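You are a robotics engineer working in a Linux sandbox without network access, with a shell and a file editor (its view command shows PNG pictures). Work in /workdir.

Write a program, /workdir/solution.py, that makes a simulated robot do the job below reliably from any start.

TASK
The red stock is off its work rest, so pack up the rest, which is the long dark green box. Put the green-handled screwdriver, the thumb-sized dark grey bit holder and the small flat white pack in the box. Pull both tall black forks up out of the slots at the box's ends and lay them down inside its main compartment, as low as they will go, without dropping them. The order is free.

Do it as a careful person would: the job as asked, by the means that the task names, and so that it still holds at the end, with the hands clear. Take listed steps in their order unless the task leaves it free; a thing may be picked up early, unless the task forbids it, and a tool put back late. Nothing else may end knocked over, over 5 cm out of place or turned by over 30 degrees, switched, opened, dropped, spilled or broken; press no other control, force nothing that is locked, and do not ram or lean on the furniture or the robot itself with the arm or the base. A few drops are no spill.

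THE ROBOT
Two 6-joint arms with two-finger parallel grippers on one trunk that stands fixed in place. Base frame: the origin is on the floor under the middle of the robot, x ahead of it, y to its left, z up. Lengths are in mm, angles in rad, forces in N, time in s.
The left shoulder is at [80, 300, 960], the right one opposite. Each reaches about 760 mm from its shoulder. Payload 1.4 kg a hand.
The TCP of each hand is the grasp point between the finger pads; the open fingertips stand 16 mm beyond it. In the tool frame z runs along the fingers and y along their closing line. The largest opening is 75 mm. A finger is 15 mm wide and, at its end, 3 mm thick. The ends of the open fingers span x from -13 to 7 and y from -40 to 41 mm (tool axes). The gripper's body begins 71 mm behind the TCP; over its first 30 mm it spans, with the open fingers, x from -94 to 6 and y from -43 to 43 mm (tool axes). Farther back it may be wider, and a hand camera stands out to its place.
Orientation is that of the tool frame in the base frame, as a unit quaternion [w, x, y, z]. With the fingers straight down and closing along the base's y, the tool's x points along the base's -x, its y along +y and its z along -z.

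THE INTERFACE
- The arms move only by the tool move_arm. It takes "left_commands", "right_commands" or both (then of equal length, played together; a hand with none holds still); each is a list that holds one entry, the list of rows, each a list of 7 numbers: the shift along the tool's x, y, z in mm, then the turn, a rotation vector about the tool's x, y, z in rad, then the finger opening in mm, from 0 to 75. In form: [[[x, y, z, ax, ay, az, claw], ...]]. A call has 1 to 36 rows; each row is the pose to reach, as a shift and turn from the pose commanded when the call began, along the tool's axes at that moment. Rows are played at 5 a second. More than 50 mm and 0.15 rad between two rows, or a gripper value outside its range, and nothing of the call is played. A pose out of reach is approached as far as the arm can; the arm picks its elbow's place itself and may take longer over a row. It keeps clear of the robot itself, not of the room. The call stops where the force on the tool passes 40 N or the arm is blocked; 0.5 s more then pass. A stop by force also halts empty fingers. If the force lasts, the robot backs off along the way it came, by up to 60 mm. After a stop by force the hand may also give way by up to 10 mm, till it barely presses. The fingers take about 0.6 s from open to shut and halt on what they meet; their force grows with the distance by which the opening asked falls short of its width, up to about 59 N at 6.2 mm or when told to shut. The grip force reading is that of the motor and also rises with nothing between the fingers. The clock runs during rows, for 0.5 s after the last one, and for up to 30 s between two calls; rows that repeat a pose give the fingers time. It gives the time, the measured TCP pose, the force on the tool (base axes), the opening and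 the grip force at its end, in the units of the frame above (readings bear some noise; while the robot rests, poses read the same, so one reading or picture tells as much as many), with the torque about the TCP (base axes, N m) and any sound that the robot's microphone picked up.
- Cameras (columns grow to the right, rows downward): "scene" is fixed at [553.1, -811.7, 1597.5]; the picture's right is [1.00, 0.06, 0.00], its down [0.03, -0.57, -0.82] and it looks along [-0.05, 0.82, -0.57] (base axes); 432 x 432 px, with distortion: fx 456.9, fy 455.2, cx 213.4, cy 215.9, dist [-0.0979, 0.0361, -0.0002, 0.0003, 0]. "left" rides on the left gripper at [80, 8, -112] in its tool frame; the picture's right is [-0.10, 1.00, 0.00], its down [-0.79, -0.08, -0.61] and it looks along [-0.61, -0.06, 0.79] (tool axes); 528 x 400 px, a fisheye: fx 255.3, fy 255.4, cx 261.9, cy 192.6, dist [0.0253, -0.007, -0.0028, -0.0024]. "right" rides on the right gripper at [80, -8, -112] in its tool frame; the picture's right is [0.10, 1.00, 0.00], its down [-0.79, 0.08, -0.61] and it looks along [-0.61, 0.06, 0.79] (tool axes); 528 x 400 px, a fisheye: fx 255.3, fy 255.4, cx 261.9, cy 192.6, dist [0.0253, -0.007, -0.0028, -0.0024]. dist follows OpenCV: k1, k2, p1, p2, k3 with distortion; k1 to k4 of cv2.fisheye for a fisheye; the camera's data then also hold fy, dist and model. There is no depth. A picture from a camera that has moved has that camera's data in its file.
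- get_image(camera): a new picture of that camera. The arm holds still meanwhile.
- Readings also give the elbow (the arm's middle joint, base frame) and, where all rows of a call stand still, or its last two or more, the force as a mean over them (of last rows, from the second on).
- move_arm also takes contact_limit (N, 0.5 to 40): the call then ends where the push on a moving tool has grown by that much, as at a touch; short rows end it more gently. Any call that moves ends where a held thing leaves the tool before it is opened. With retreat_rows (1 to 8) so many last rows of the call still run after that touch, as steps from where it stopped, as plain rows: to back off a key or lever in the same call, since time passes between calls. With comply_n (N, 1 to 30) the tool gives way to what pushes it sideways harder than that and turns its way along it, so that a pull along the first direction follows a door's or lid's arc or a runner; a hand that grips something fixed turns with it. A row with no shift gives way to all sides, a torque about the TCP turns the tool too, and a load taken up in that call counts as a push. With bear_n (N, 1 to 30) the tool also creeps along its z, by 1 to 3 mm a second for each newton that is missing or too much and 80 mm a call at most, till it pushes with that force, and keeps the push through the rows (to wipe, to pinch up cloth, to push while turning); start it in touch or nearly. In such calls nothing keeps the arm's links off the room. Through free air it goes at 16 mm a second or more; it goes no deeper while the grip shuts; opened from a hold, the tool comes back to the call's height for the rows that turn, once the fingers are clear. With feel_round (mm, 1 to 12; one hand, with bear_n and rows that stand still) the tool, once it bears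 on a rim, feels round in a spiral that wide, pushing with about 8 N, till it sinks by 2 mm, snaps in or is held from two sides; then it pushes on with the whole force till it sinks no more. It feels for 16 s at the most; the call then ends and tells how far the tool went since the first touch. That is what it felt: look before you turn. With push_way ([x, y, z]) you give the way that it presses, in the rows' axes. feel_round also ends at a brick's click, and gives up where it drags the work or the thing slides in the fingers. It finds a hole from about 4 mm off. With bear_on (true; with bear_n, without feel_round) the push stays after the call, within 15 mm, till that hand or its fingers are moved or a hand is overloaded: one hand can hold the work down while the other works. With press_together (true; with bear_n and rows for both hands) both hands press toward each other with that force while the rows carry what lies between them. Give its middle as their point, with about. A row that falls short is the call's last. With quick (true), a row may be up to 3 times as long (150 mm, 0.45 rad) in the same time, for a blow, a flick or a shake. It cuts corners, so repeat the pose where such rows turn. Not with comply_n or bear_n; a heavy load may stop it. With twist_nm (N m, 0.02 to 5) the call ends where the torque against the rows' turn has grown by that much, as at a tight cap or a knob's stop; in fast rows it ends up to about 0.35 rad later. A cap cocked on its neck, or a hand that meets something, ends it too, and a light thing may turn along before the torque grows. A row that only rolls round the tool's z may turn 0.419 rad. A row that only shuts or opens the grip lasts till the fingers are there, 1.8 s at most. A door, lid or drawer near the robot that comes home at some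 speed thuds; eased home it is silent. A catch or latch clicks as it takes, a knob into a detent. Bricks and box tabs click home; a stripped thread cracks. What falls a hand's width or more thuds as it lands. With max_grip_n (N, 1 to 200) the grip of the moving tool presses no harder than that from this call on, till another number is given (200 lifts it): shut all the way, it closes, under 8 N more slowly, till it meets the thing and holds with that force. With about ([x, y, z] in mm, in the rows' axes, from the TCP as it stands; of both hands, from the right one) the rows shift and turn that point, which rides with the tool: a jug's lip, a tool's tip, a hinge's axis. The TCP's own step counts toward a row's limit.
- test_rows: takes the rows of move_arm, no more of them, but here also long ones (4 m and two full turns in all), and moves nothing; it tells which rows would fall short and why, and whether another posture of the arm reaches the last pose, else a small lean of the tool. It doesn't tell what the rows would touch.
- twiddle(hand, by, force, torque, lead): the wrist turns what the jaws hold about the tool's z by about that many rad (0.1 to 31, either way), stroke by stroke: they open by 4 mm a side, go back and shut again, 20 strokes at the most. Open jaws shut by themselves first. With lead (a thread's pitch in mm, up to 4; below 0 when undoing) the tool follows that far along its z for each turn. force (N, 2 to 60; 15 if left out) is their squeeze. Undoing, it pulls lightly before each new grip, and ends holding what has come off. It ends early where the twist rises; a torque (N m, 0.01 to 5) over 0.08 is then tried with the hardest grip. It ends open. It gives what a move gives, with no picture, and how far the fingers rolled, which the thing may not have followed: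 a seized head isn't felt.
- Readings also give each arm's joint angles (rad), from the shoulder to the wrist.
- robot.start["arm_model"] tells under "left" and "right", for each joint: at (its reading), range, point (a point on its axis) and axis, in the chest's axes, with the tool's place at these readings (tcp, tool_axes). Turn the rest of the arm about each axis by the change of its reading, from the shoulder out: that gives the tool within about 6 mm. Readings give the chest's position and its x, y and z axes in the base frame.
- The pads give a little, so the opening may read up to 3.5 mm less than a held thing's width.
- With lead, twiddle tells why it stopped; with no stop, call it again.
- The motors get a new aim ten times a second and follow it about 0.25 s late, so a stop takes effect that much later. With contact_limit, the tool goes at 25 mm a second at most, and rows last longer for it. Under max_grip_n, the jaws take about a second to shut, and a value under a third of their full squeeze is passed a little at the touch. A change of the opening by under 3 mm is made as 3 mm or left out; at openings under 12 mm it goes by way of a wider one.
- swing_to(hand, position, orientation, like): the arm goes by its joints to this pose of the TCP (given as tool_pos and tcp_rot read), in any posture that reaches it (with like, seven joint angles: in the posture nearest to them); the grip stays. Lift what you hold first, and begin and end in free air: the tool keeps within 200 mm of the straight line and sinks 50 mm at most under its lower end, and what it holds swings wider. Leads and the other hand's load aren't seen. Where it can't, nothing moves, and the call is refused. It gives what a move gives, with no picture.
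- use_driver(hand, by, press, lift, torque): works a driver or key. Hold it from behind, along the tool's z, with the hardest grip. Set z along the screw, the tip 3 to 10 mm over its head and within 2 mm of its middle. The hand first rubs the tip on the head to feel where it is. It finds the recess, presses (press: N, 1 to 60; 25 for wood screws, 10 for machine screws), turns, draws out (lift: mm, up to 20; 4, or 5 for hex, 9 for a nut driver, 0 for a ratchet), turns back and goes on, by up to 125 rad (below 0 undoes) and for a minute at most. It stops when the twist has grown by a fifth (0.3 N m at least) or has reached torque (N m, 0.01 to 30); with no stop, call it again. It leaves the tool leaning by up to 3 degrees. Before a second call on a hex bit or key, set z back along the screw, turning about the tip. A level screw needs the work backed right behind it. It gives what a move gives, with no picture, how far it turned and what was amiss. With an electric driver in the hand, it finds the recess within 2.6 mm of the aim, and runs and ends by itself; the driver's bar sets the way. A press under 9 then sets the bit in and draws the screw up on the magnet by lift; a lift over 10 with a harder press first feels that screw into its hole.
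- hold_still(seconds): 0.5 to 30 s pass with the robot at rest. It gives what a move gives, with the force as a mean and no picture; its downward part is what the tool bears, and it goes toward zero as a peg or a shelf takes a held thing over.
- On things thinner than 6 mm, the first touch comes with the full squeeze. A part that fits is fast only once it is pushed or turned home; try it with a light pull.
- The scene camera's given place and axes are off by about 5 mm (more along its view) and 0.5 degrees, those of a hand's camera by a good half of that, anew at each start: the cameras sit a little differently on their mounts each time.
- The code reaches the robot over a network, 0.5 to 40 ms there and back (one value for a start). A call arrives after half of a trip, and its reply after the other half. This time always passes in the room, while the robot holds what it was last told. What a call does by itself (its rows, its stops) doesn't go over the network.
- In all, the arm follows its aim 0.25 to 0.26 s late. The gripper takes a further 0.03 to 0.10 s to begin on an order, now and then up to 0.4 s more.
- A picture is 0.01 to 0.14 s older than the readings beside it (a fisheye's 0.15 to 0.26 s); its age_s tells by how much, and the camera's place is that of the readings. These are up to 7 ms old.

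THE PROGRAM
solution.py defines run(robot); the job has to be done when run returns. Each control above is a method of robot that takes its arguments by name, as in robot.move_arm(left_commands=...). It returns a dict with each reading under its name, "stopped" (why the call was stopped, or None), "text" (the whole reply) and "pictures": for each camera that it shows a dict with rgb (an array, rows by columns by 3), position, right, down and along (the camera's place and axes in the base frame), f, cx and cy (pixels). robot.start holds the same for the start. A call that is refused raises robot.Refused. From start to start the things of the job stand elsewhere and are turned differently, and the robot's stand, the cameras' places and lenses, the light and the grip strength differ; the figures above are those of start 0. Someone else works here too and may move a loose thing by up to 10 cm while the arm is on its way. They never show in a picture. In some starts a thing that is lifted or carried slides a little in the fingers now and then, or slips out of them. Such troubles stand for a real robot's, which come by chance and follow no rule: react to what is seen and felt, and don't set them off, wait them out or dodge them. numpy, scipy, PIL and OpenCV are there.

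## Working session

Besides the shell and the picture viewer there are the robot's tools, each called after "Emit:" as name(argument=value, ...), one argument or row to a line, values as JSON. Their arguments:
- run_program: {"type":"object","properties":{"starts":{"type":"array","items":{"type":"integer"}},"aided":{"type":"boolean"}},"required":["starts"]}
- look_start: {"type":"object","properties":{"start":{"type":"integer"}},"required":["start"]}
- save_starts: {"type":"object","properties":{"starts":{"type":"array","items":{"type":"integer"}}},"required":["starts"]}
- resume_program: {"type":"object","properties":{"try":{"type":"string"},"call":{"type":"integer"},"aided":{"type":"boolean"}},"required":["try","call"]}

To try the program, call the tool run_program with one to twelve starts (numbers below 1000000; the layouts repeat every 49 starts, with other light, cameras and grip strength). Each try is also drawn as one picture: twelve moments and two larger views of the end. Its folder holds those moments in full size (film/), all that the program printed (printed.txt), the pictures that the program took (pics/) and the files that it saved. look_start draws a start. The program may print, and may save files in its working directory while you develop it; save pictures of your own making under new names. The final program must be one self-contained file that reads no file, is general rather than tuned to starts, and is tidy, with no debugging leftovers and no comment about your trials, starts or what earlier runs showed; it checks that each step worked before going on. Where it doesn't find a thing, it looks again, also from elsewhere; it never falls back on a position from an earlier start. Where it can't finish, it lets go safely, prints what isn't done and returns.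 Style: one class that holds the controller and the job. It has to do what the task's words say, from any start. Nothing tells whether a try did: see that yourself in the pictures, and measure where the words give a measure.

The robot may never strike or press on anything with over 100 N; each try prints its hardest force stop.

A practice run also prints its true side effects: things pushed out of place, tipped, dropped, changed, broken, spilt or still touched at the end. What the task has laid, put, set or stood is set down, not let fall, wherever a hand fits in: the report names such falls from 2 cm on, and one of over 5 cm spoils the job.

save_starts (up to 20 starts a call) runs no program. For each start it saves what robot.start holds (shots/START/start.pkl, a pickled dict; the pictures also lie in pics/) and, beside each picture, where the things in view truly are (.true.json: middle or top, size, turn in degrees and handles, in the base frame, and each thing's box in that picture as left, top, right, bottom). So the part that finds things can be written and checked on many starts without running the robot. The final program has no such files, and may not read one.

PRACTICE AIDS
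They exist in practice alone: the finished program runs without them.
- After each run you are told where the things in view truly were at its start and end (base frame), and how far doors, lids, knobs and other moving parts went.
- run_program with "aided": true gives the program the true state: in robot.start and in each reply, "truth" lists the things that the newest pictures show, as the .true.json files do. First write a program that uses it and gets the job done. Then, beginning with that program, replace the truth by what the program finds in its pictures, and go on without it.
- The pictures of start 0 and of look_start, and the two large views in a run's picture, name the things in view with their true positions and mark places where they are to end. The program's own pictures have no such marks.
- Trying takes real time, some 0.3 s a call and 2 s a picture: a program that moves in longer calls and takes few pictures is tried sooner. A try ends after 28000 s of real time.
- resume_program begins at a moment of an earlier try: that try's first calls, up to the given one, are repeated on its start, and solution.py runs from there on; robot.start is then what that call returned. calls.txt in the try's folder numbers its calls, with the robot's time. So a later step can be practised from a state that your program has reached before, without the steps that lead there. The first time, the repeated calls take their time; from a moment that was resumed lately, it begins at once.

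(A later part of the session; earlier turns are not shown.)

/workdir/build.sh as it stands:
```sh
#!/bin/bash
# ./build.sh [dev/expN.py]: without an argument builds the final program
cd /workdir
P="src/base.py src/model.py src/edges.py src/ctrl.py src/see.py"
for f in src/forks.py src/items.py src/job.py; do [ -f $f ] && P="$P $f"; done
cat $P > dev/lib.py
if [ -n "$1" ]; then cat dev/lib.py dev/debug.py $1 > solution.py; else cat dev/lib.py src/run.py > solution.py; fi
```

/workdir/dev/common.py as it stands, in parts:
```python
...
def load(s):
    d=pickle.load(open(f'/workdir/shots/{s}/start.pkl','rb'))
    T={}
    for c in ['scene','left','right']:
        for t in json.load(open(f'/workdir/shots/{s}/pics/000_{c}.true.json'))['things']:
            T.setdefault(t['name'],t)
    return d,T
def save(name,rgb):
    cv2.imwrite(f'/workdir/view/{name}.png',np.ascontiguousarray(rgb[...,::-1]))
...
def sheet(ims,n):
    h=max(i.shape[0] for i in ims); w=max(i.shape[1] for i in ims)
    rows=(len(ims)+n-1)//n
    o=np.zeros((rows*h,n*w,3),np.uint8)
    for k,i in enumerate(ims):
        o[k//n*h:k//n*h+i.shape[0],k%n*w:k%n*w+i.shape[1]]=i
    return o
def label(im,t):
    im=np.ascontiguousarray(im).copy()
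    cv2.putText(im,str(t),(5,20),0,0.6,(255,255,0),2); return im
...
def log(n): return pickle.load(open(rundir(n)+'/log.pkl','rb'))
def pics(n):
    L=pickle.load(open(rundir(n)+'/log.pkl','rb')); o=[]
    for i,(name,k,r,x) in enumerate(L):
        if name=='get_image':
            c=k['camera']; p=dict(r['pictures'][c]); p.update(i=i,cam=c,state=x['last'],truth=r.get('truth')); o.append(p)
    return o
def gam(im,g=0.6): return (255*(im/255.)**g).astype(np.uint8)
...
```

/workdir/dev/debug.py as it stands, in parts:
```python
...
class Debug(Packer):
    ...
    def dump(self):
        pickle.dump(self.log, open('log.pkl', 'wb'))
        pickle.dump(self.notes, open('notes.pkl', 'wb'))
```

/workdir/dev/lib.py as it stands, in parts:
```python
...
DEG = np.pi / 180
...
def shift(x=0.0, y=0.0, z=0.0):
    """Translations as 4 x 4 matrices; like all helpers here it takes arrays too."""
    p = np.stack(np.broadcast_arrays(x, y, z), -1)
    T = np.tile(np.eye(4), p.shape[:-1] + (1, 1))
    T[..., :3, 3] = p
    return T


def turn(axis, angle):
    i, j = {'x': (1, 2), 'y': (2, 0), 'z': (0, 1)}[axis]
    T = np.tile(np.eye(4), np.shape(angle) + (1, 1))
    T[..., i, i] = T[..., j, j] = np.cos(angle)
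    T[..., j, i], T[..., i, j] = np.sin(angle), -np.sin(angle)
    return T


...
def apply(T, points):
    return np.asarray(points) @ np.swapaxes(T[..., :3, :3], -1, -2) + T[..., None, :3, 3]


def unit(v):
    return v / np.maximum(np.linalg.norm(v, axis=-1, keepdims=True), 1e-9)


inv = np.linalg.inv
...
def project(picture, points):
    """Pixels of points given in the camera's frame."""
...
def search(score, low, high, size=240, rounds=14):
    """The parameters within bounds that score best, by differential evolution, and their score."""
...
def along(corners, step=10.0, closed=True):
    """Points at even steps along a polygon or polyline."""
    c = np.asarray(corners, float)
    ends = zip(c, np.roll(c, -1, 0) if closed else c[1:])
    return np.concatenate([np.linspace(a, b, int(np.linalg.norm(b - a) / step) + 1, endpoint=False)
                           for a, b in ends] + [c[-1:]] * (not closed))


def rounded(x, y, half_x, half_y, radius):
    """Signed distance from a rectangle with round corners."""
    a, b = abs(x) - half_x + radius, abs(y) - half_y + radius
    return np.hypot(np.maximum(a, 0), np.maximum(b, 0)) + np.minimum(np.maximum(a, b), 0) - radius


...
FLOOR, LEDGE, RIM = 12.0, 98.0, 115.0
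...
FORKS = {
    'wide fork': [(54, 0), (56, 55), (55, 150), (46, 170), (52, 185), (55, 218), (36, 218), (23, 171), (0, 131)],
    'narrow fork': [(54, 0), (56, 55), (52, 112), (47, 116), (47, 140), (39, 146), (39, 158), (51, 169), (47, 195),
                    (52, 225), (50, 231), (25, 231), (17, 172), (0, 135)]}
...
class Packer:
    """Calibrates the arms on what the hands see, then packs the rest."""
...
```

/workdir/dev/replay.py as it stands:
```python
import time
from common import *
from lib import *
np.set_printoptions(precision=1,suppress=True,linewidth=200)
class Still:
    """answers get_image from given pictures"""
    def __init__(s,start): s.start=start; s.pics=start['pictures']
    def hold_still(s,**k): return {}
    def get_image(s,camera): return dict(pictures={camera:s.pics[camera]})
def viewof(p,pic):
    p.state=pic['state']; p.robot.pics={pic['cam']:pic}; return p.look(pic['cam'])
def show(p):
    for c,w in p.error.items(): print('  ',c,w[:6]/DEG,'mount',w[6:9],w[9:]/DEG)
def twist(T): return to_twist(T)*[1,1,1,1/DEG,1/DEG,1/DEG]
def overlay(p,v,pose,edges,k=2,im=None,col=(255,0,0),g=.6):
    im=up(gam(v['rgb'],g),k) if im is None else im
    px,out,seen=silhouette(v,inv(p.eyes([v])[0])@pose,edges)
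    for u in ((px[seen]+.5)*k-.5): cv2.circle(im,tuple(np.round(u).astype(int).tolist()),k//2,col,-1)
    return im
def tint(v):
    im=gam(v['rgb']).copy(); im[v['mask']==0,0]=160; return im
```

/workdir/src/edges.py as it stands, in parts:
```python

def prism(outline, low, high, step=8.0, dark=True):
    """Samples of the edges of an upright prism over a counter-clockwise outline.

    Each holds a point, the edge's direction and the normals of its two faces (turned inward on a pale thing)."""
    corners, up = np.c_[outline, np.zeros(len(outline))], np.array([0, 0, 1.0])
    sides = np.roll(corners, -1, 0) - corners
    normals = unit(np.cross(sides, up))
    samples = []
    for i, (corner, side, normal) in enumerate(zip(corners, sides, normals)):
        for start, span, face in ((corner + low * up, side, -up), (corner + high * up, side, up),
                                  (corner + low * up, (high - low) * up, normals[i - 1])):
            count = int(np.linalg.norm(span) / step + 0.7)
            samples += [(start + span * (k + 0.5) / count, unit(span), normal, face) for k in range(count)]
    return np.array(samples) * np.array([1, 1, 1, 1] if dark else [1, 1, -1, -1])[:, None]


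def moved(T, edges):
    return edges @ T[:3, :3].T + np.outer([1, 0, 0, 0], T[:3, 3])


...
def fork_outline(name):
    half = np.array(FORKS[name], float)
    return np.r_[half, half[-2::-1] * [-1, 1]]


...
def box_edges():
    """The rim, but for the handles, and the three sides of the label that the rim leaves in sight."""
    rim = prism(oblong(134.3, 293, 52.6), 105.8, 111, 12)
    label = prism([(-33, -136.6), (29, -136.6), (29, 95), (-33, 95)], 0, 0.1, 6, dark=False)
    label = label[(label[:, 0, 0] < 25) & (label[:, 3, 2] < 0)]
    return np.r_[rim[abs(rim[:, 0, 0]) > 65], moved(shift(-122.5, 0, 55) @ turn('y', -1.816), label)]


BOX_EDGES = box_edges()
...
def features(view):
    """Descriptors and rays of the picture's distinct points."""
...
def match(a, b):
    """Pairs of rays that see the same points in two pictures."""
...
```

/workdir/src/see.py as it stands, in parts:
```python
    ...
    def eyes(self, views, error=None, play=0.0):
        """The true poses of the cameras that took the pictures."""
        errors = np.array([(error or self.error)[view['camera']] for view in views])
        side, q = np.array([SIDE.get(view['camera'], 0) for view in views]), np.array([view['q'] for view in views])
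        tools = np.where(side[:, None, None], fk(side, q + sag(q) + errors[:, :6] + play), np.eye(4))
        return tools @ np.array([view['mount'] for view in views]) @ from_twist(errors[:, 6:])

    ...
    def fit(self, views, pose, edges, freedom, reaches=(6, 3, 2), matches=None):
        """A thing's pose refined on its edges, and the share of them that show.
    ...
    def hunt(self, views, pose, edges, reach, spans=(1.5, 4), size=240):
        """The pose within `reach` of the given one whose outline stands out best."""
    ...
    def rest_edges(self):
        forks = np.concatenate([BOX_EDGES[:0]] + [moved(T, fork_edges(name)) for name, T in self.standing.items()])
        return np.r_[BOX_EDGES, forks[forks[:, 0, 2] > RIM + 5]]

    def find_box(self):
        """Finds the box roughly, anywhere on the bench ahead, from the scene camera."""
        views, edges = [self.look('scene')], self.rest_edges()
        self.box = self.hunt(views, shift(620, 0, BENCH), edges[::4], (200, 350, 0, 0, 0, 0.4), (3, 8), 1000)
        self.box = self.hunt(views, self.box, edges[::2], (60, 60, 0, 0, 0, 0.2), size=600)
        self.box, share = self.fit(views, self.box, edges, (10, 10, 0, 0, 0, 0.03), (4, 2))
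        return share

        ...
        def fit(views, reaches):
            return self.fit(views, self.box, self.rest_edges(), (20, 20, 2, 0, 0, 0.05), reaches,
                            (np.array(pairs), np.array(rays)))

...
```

View /workdir/view/a.png

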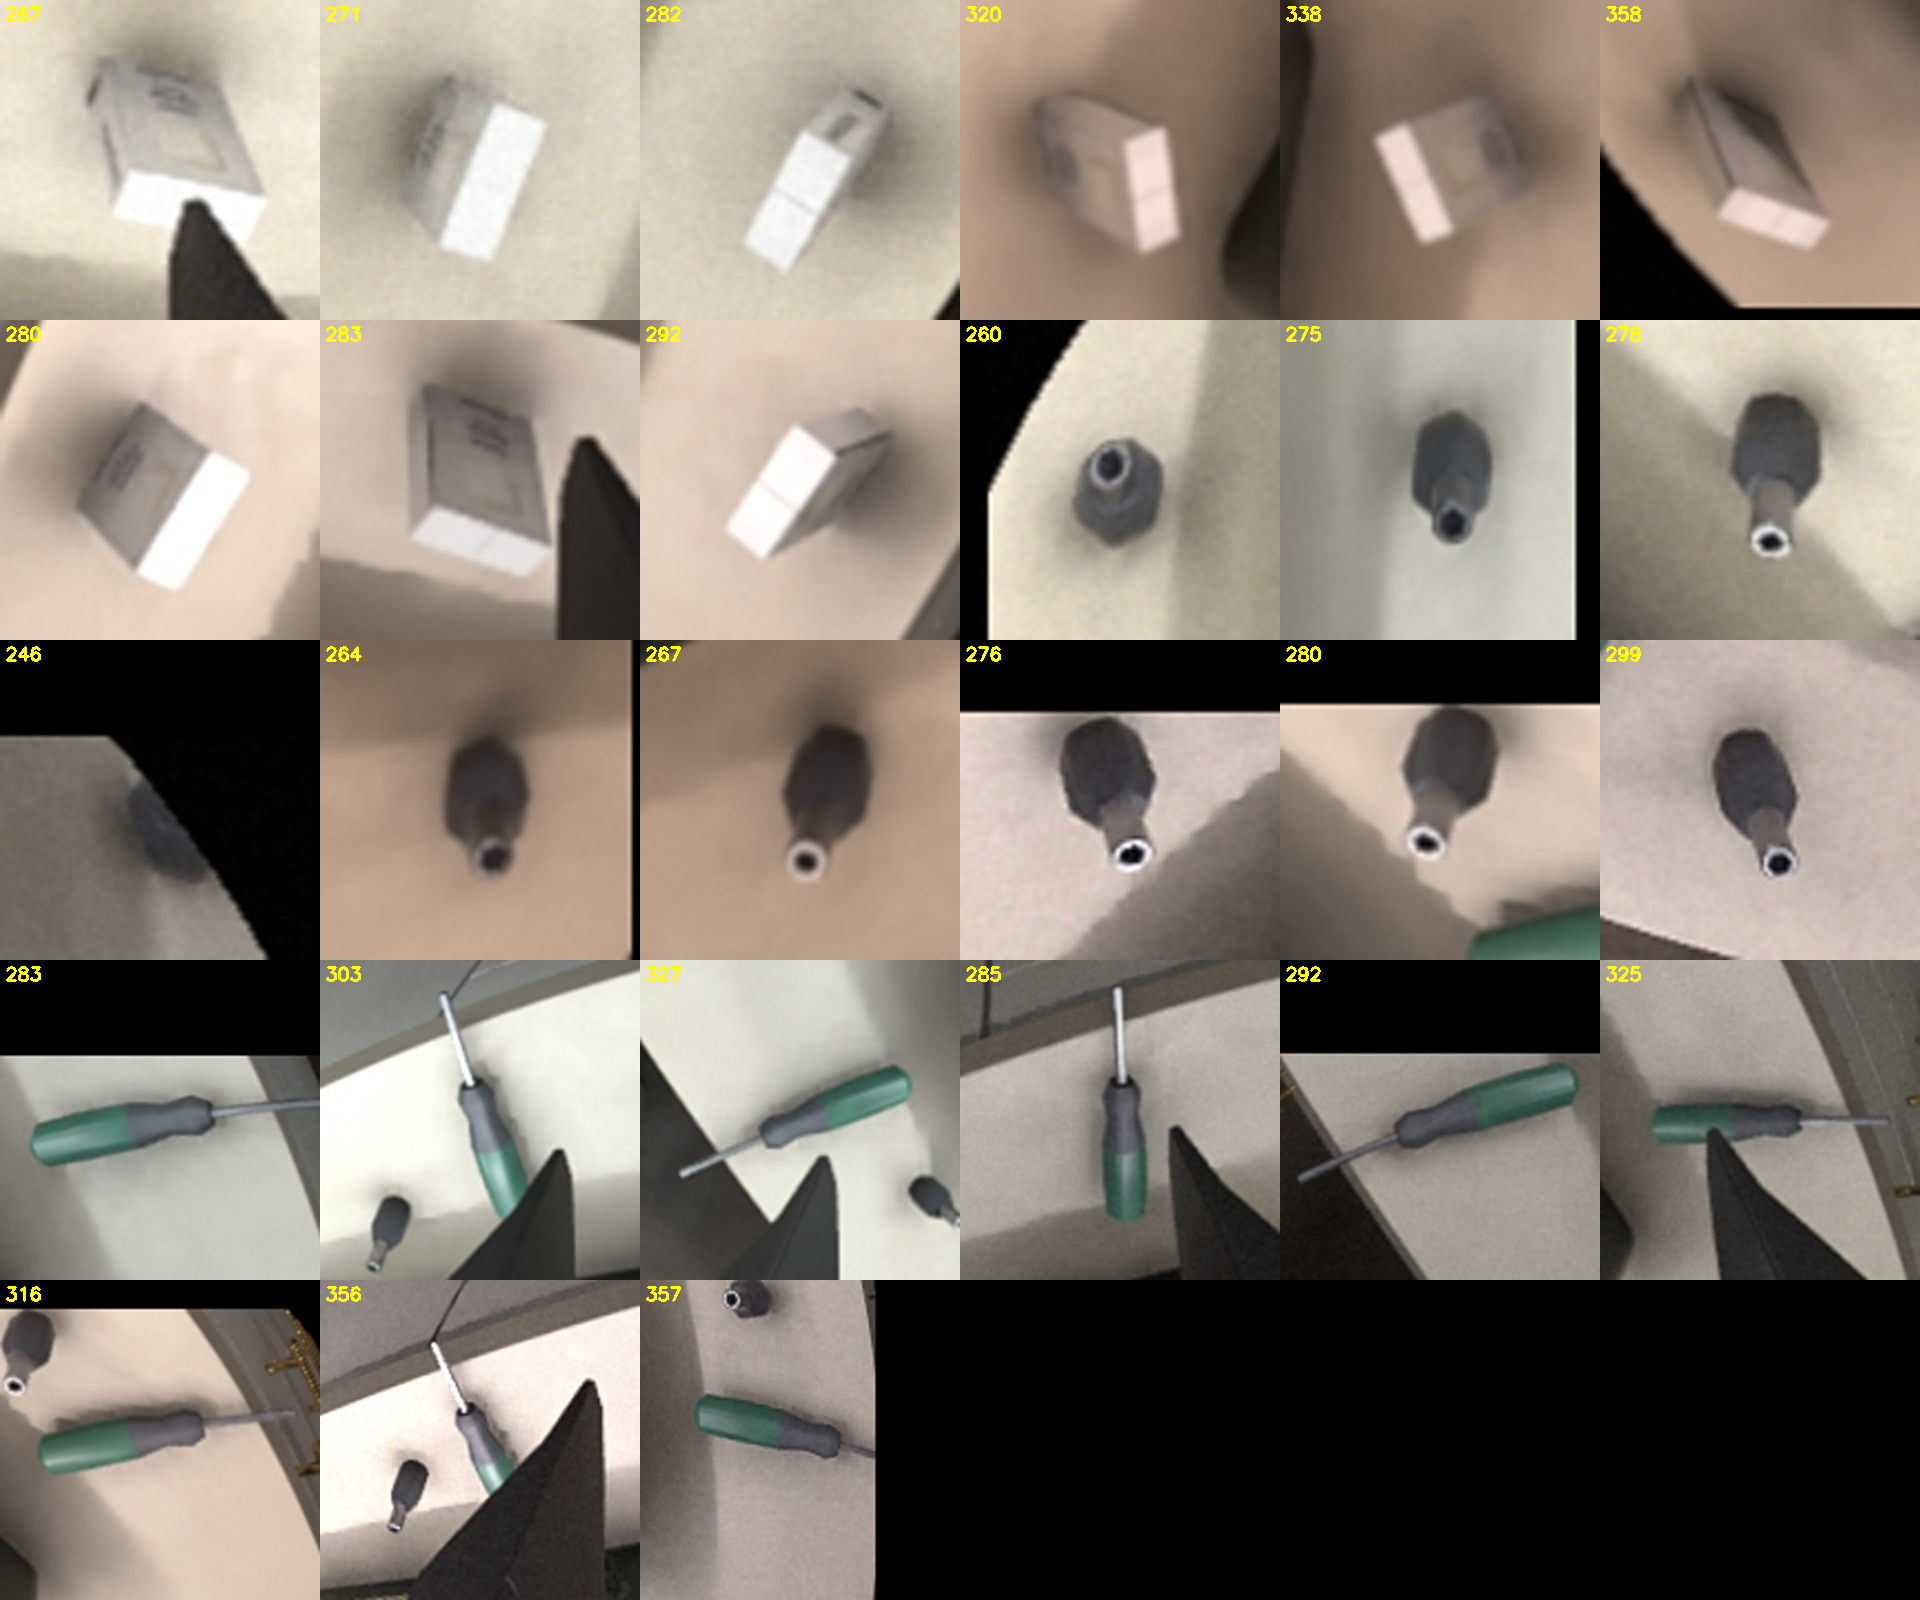

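```bash
cd /workdir && python3 - <<'EOF'
p='/workdir/src/edges.py'; s=open(p).read()
a=s.index("def prism("); b=s.index("def moved(")
s=s[:a]+'''def loft(rings, step, dark=True):
    """Samples of the edges of a solid through counter-clockwise rings, given from its bottom to its top.

    Each holds a point, the edge's direction and the normals of its two faces (turned inward on a pale thing)."""
    around, up = np.roll(rings, -1, 1) - rings, np.diff(rings, axis=0)
    sides = unit(np.cross(around[:-1], up)) * (1 if dark else -1)
    top = 0 * sides[:1] + [0, 0, 1 if dark else -1]
    faces = np.concatenate([-top, sides, top])
    edges = np.concatenate([np.stack([rings, around, faces[:-1], faces[1:]], 2),
                            np.stack([rings[:-1], up, sides, np.roll(sides, 1, 1)], 2)]).reshape(-1, 4, 3)
    counts = (np.linalg.norm(edges[:, 1], axis=1) / step + 0.7).astype(int)
    return np.array([(start + span * (k + 0.5) / count, unit(span), a, b)
                     for (start, span, a, b), count in zip(edges, counts) for k in range(count)])


def prism(outline, low, high, step=8.0, dark=True):
    return loft(np.array([[(x, y, z) for x, y in outline] for z in (low, high)], float), step, dark)


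def lathe(profile, step, dark=True):
    """The edges of a round thing, from its radius at some heights."""
    a = np.arange(12) * np.pi / 6
    return loft(np.array([np.c_[r * np.cos(a), r * np.sin(a), z + 0 * a] for z, r in profile]), step, dark)


'''+s[b:]
s=s.replace("label = label[(label[:, 0, 0] < 25) & (label[:, 3, 2] < 0)]","label = label[(label[:, 0, 0] < 25) & (label[:, 0, 2] > 0.09)]")
open(p,'w').write(s)
EOF
./build.sh dev/exp1.py; cd dev; cat > t12.py <<'EOF'
from replay import *
for n,use in (('9:5',[0,1,2,3,4,5,7,10,11,12,13,14,15,18]),('9:14',[0,1,2,3,4,5,8,11,12,13,14,15,16,19]),('9:11',[0,1,2,3,4,5,8,11,12,13,14,15,16,19])):
    L=log(n); P=pics(n); p=Packer(Still(L[0][2])); t=time.time(); print(p.find_box())
    c=[t for t in L[0][2]['truth'] if 'range box' in t['name']][0]['centre']; B=shift(c[0],c[1],900)
    views=[viewof(p,P[i]) for i in use]; F=[features(v) for v in views]; pairs=[];rays=[]
    for i,j in itertools.combinations(range(len(views)),2):
        r=match(F[i],F[j]); rays+=list(r); pairs+=[(i,j)]*len(r)
    M=np.array(pairs),np.array(rays); print(len(pairs),time.time()-t); k=M[0].max(1)<5
    p.fit(views[:5],p.box,BOX_EDGES,np.zeros(6),(),(M[0][k],M[1][k])); show(p)
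    p.box=p.hunt(views[:5],p.box,p.rest_edges()[::3],(50,50,0,0,0,.05)); print(twist(inv(B)@p.box),time.time()-t)
    sc=viewof(p,P[-1])
    p.box,sh=p.fit(views+[sc],p.box,p.rest_edges(),(20,20,2,0,0,.05),(8,5,3,2),M); show(p); print(twist(inv(B)@p.box),sh,time.time()-t)
    print([round(p.fit([v],p.box,p.rest_edges(),np.zeros(6),(3,2))[1],2) for v in views+[sc]])
    pickle.dump((views+[sc],p.error,p.box),open('c%s.pkl'%n,'wb'))
EOF
python3 t12.py
```

```text
0.471875
2184 18.982659339904785
   left [-0.   0.3  0.3  1.2 -0.5 -1.4] mount [ 0.1  1.4 -3.6] [-0.4  0.2  0.2]
   right [0. 0. 0. 0. 0. 0.] mount [0. 0. 0.] [0. 0. 0.]
   scene [0. 0. 0. 0. 0. 0.] mount [0. 0. 0.] [0. 0. 0.]
[-5.4  1.6 -0.  -0.   0.   0.1] 21.540693044662476
   left [ 0.3  0.7  0.1  0.3 -0.4 -2. ] mount [-0.5  0.3 -2.9] [-0.5  0.3  0.2]
   right [-1.9  0.2  0.6  2.3 -2.7 -0.1] mount [ 2.3 -1.8  4.6] [-0.3 -0.1 -0.1]
   scene [0. 0. 0. 0. 0. 0.] mount [ -5.3   0.7 -10.3] [-0.4  1.   0.7]
[ 0.2 -4.  -1.9 -0.   0.  -0.8] 0.4612781954887218 25.60944628715515
[np.float64(0.39), np.float64(0.42), np.float64(0.48), np.float64(0.43), np.float64(0.42), np.float64(0.69), np.float64(0.31), np.float64(0.33), np.float64(0.66), np.float64(0.72), np.float64(0.4), np.float64(0.46), np.float64(0.67), np.float64(0.58), np.float64(0.5)]
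0.5531914893617021
1918 15.840652227401733
   left [ 0.   0.6  0.1  1.2  0.2 -7. ] mount [ 1.7  0.1 -3.6] [-0.2 -0.  -0. ]
   right [0. 0. 0. 0. 0. 0.] mount [0. 0. 0.] [0. 0. 0.]
   scene [0. 0. 0. 0. 0. 0.] mount [0. 0. 0.] [0. 0. 0.]
[-3.7  7.8 -0.   0.  -0.   0.5] 18.403942584991455
   left [ 1.  -0.   0.7  0.6  0.3 -7.1] mount [ 1.1 -0.9 -3.1] [-0.3  0.1  0.1]
   right [-1.1  0.2  0.6  3.5  0.3 -1. ] mount [0.6 1.2 2.6] [-0.3  0.1  0. ]
   scene [0. 0. 0. 0. 0. 0.] mount [-6.5 -3.6 -1.3] [-0.3  0.   1. ]
[-2.9  1.3 -0.  -0.   0.  -0.9] 0.4116347569955817 21.83658766746521
[np.float64(0.34), np.float64(0.49), np.float64(0.46), np.float64(0.33), np.float64(0.4), np.float64(0.56), np.float64(0.38), np.float64(0.54), np.float64(0.3), np.float64(0.32), np.float64(0.29), np.float64(0.4), np.float64(0.49), np.float64(0.52), np.float64(0.57)]
0.4133738601823708
2041 15.974994897842407
   left [-0.  -0.2 -0.   2.   1.  -1.8] mount [ 1.8  1.2 -5.7] [-0.1  0.2  0.1]
   right [0. 0. 0. 0. 0. 0.] mount [0. 0. 0.] [0. 0. 0.]
   scene [0. 0. 0. 0. 0. 0.] mount [0. 0. 0.] [0. 0. 0.]
[-4.7  3.5 -0.  -0.  -0.  -0. ] 18.80933451652527
   left [-0.5 -0.1  1.6 -0.1  1.1 -1.9] mount [ 1.7 -0.  -6.9] [-0.2  0.3  0.2]
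   right [ 0.8  0.   1.1 -0.9  1.1 -2.6] mount [ 0.6 -0.8  3.3] [-0.3  0.1  0. ]
   scene [0. 0. 0. 0. 0. 0.] mount [ 3.4 -1.5 -8.7] [-0.3  0.2 -0.7]
[ 2.6  6.7 -4.3 -0.   0.   0.6] 0.49795918367346936 22.362385272979736
[np.float64(0.53), np.float64(0.39), np.float64(0.46), np.float64(0.52), np.float64(0.51), np.float64(0.64), np.float64(0.39), np.float64(0.57), np.float64(0.54), np.float64(0.62), np.float64(0.37), np.float64(0.48), np.float64(0.65), np.float64(0.56), np.float64(0.48)]
```

```bash
cd /workdir/dev; cat > t13.py <<'EOF'
from replay import *
CANS={'oil can':[(-69,30.5),(36,30.5),(52,24),(60,11),(69,10),(70,7),(84,7)],'degreaser':[(-64,26),(64,26)]}
o=[]
for n in ('9:5','9:14','9:11'):
    p=Packer(Still(log(n)[0][2])); views,p.error,p.box=pickle.load(open('c%s.pkl'%n,'rb'))
    V=[v for v,e in zip(views,inv(p.box)@p.eyes(views)) if e[0,3]>-250 and v['camera']!='scene']; ims=[up(gam(v['rgb']),2) for v in V]
    for name,prof in CANS.items():
        t=time.time(); E=moved(shift(z=prof[0][1])@turn('y',np.pi/2),lathe(prof,8,False))
        T=p.hunt(V,p.box@shift(z=FLOOR),E[::2],(80,200,0,0,0,np.pi),(2,6),600); T2,sh=p.fit(V,T,E,(3,3,3,0,0,.05),(4,2))
        print(n,name,twist(inv(p.box)@T),twist(inv(p.box)@T2),'%.2f %.1fs'%(sh,time.time()-t))
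        for v,im in zip(V,ims): overlay(p,v,T2,E,2,im)
    o+=[im[:560,100:900] for im in ims[1::2]]
save('a',sheet(o,2))
EOF
python3 t13.py
```

```text
9:5 oil can [31.3  4.9 12.   0.  -0.  26.5] [31.5  3.4 12.   0.  -0.  27.3] 0.23 4.5s
9:5 degreaser [  26.5    1.2   12.    -0.     0.  -153.7] [  26.7    0.9   10.9   -0.     0.  -153.8] 0.56 2.8s
9:14 oil can [33.8 -0.6 12.   0.   0.  27.4] [35.  -0.2 10.7 -0.   0.  27.4] 0.16 4.3s
9:14 degreaser [  26.    -4.9   12.    -0.     0.  -154.3] [  25.7   -5.2    9.9    0.     0.  -153.8] 0.52 2.3s
9:11 oil can [31.5  5.  12.  -0.  -0.  26.8] [31.4  3.6 11.7  0.  -0.  27.9] 0.24 3.5s
9:11 degreaser [  25.5    1.1   12.    -0.    -0.  -155.5] [  26.4    1.     9.6   -0.    -0.  -154.4] 0.60 2.3s
```

View /workdir/view/a.png

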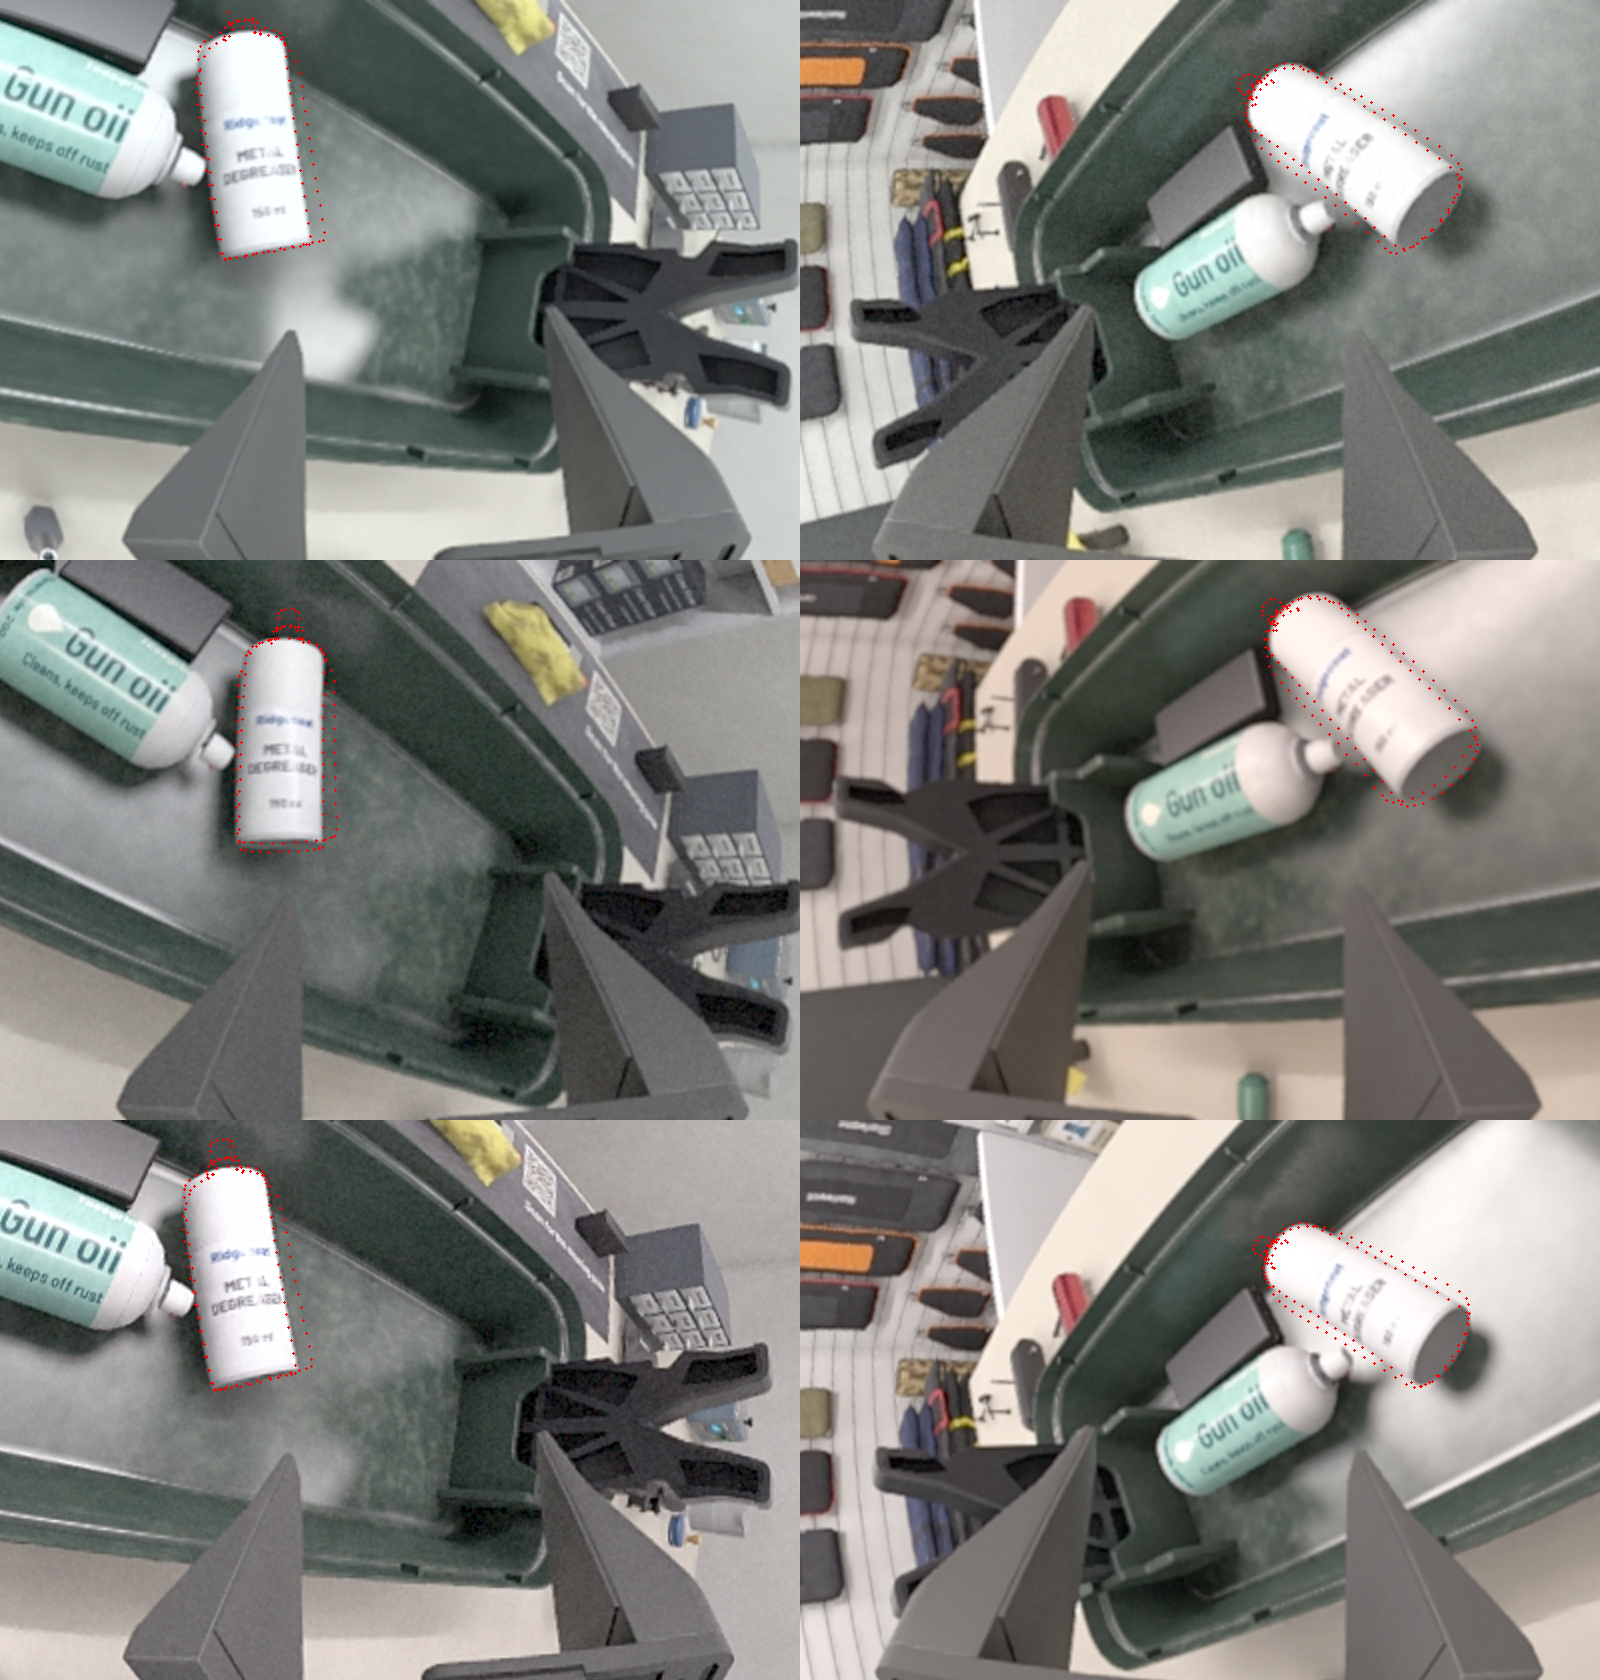

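```bash
cd /workdir/dev; cat > t14.py <<'EOF'
from replay import *
D=[]
for n in ('9:5','9:14','9:11'):
    p=Packer(Still(log(n)[0][2])); views,p.error,p.box=pickle.load(open('c%s.pkl'%n,'rb'))
    V=[v for v,e in zip(views,inv(p.box)@p.eyes(views)) if e[0,3]>-350 and v['camera']!='scene']; D.append((p,V))
for r in (24,25,26):
    for l in (60,62,64,66):
        E=moved(shift(z=r)@turn('y',np.pi/2),lathe([(-l,r),(l,r)],4,False))
        R=[p.fit(V,p.box@shift(26,-1,12)@turn('z',26*DEG),E,(5,5,3,0,0,.05),(6,3,2)) for p,V in D]
        print(r,l,[(twist(inv(p.box)@T)[[0,1,2,5]].round(1).tolist(),round(float(s),2)) for (p,V),(T,s) in zip(D,R)])
o=[]
prof=[(-69,30.5),(36,30.5),(52,24),(60,11),(69,10),(70,7),(84,7)]
E=moved(shift(z=30.5)@turn('y',np.pi/2),lathe(prof,4,False))
for p,V in D:
    T,s=p.fit(V,p.box@shift(4,116,12)@turn('z',-93*DEG),E,(5,5,3,0,0,.05),(6,3,2)); print(twist(inv(p.box)@T),s)
    for v in V[-5:]:
        u=project(v,apply(inv(p.eyes([v])[0])@T,[[10,0,30]]))[0].astype(int)*3
        if inv(p.box)@p.eyes([v])[0] is not None and (inv(p.box)@p.eyes([v])[0])[0,3]>-150:
            im=cv2.copyMakeBorder(overlay(p,v,T,E,3),300,300,300,300,0); o.append(im[u[1]:u[1]+600,u[0]:u[0]+600])
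save('a',sheet(o,3))
EOF
python3 t14.py
```

```text
24 60 [([20.6, -1.0, 18.9, 26.3], 0.36), ([27.8, -2.3, 14.2, 26.1], 0.39), ([23.2, 0.9, 17.7, 26.3], 0.4)]
24 62 [([22.5, -1.6, 17.6, 26.8], 0.4), ([25.7, -3.3, 14.4, 26.0], 0.36), ([23.1, -0.0, 16.8, 26.4], 0.44)]
24 64 [([24.4, -1.0, 15.7, 26.7], 0.39), ([25.2, -4.3, 13.5, 26.2], 0.42), ([25.1, -0.5, 14.4, 26.5], 0.41)]
24 66 [([25.2, -1.8, 14.4, 26.7], 0.36), ([26.5, -3.7, 12.3, 26.0], 0.36), ([27.7, -0.7, 12.0, 26.4], 0.4)]
25 60 [([18.5, -0.6, 19.3, 26.3], 0.54), ([25.5, -3.5, 14.6, 26.3], 0.4), ([20.0, 1.2, 18.2, 26.2], 0.51)]
25 62 [([21.6, -1.1, 16.3, 26.3], 0.52), ([23.9, -4.1, 14.5, 26.1], 0.43), ([22.0, 0.8, 15.8, 26.3], 0.5)]
25 64 [([24.3, -1.0, 14.0, 26.3], 0.47), ([25.3, -4.8, 12.5, 26.0], 0.43), ([25.6, 0.5, 12.2, 26.2], 0.45)]
25 66 [([21.9, -1.8, 14.9, 26.4], 0.4), ([27.5, -4.2, 10.3, 25.9], 0.38), ([25.4, 0.2, 12.5, 26.2], 0.38)]
26 60 [([19.8, -0.9, 15.7, 26.2], 0.65), ([26.3, -3.7, 12.1, 26.1], 0.55), ([21.1, 0.9, 15.1, 26.2], 0.61)]
26 62 [([23.3, -0.9, 12.9, 26.1], 0.64), ([24.0, -4.9, 12.3, 26.2], 0.54), ([23.6, 0.5, 12.5, 26.1], 0.63)]
26 64 [([26.3, -0.4, 10.9, 26.2], 0.58), ([26.1, -5.1, 10.0, 26.2], 0.57), ([26.8, 0.6, 9.4, 26.1], 0.6)]
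26 66 [([24.8, -0.5, 11.7, 26.3], 0.5), ([27.7, -3.4, 9.3, 26.2], 0.47), ([24.4, 0.6, 11.1, 26.3], 0.49)]
[ -0.6 113.3  14.1  -0.   -0.  -92.7] 0.36
[ -0.4 112.6  14.7  -0.   -0.  -92.2] 0.32091097308488614
[ -1.  113.1  14.3  -0.   -0.  -92.9] 0.47875816993464054
```

View /workdir/view/a.png

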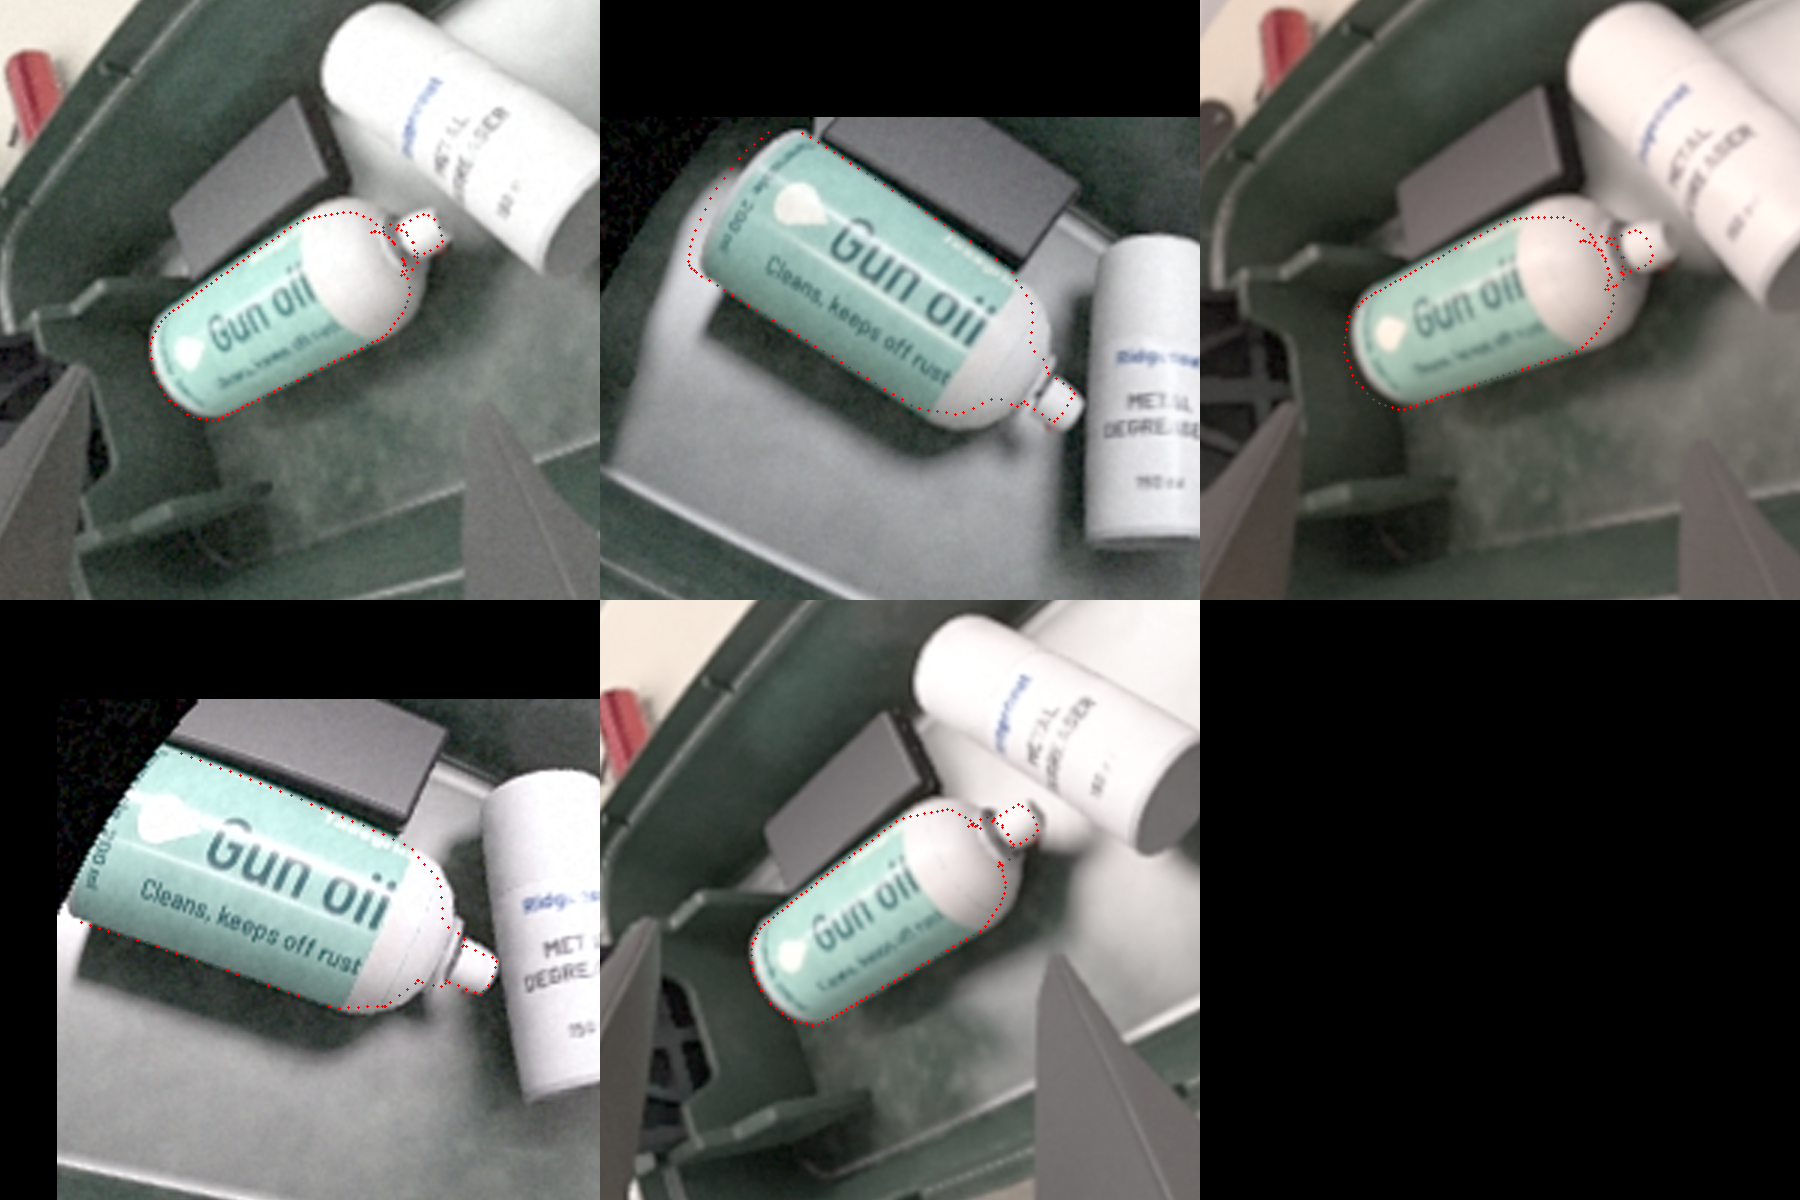

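```bash
cd /workdir/dev; cat > t15.py <<'EOF'
from replay import *
def can(P,cy):
    Q=(P-[23.5,cy])@turn('z',26.2*DEG)[:2,:2]; return rounded(Q[...,0],Q[...,1],62,26,1)
def walls(P):
    x,y=P[...,0],P[...,1]
    return np.min([-rounded(x,y,98,258,22),rounded(x+5,y+270,65,30,0),rounded(x+66,y+240,4,14,0),rounded(x-55,y+240,4,14,0)],0)
for name in FORKS:
    O=along(fork_outline(name),2); O=np.c_[O,0*O[:,0]]
    for cy in (0,-5):
        def sc(X,show=False):
            P=apply(shift(X[:,0],X[:,1])@turn('z',X[:,2]),O)[...,:2]; a,b=can(P,cy).min(1),walls(P).min(1)
            if show: print(name,cy,X[0,:2],X[0,2]/DEG,a,b)
            return a+20*np.minimum(b-W,0)
        for W,lo in ((0,-245),(1.5,-245),(1.5,-226)):
            x,s=search(sc,[-60,lo,-.4],[60,-200,.4],400,30); sc(x[None],True)
EOF
python3 t15.py
```

```text
wide fork 0 [  -4.3 -238.7] -1.374869623277145 [-0.7] [0.]
wide fork 0 [  -5.9 -236.8] -1.8532978541885947 [-2.] [1.5]
wide fork 0 [ -43.5 -226. ] -11.01693400304739 [-4.6] [1.5]
wide fork -5 [  -4.5 -238.3] -1.83853600266157 [-4.6] [0.]
wide fork -5 [ -41.9 -228.1] -11.116520095688816 [-6.2] [1.5]
wide fork -5 [ -43.6 -226. ] -11.792119438856185 [-7.] [1.5]
narrow fork 0 [ -45.3 -228.3] -12.41616789264688 [-16.4] [0.]
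narrow fork 0 [ -43.6 -226.6] -12.41864708230098 [-17.2] [1.6]
narrow fork 0 [ -43.7 -226. ] -12.480395869299343 [-17.6] [1.6]
narrow fork -5 [ -45.4 -227.4] -13.44905265553462 [-18.7] [0.]
narrow fork -5 [ -43.8 -225.9] -13.413000349184442 [-19.5] [1.5]
narrow fork -5 [ -44.  -225.9] -13.461561209550933 [-19.5] [1.5]
```

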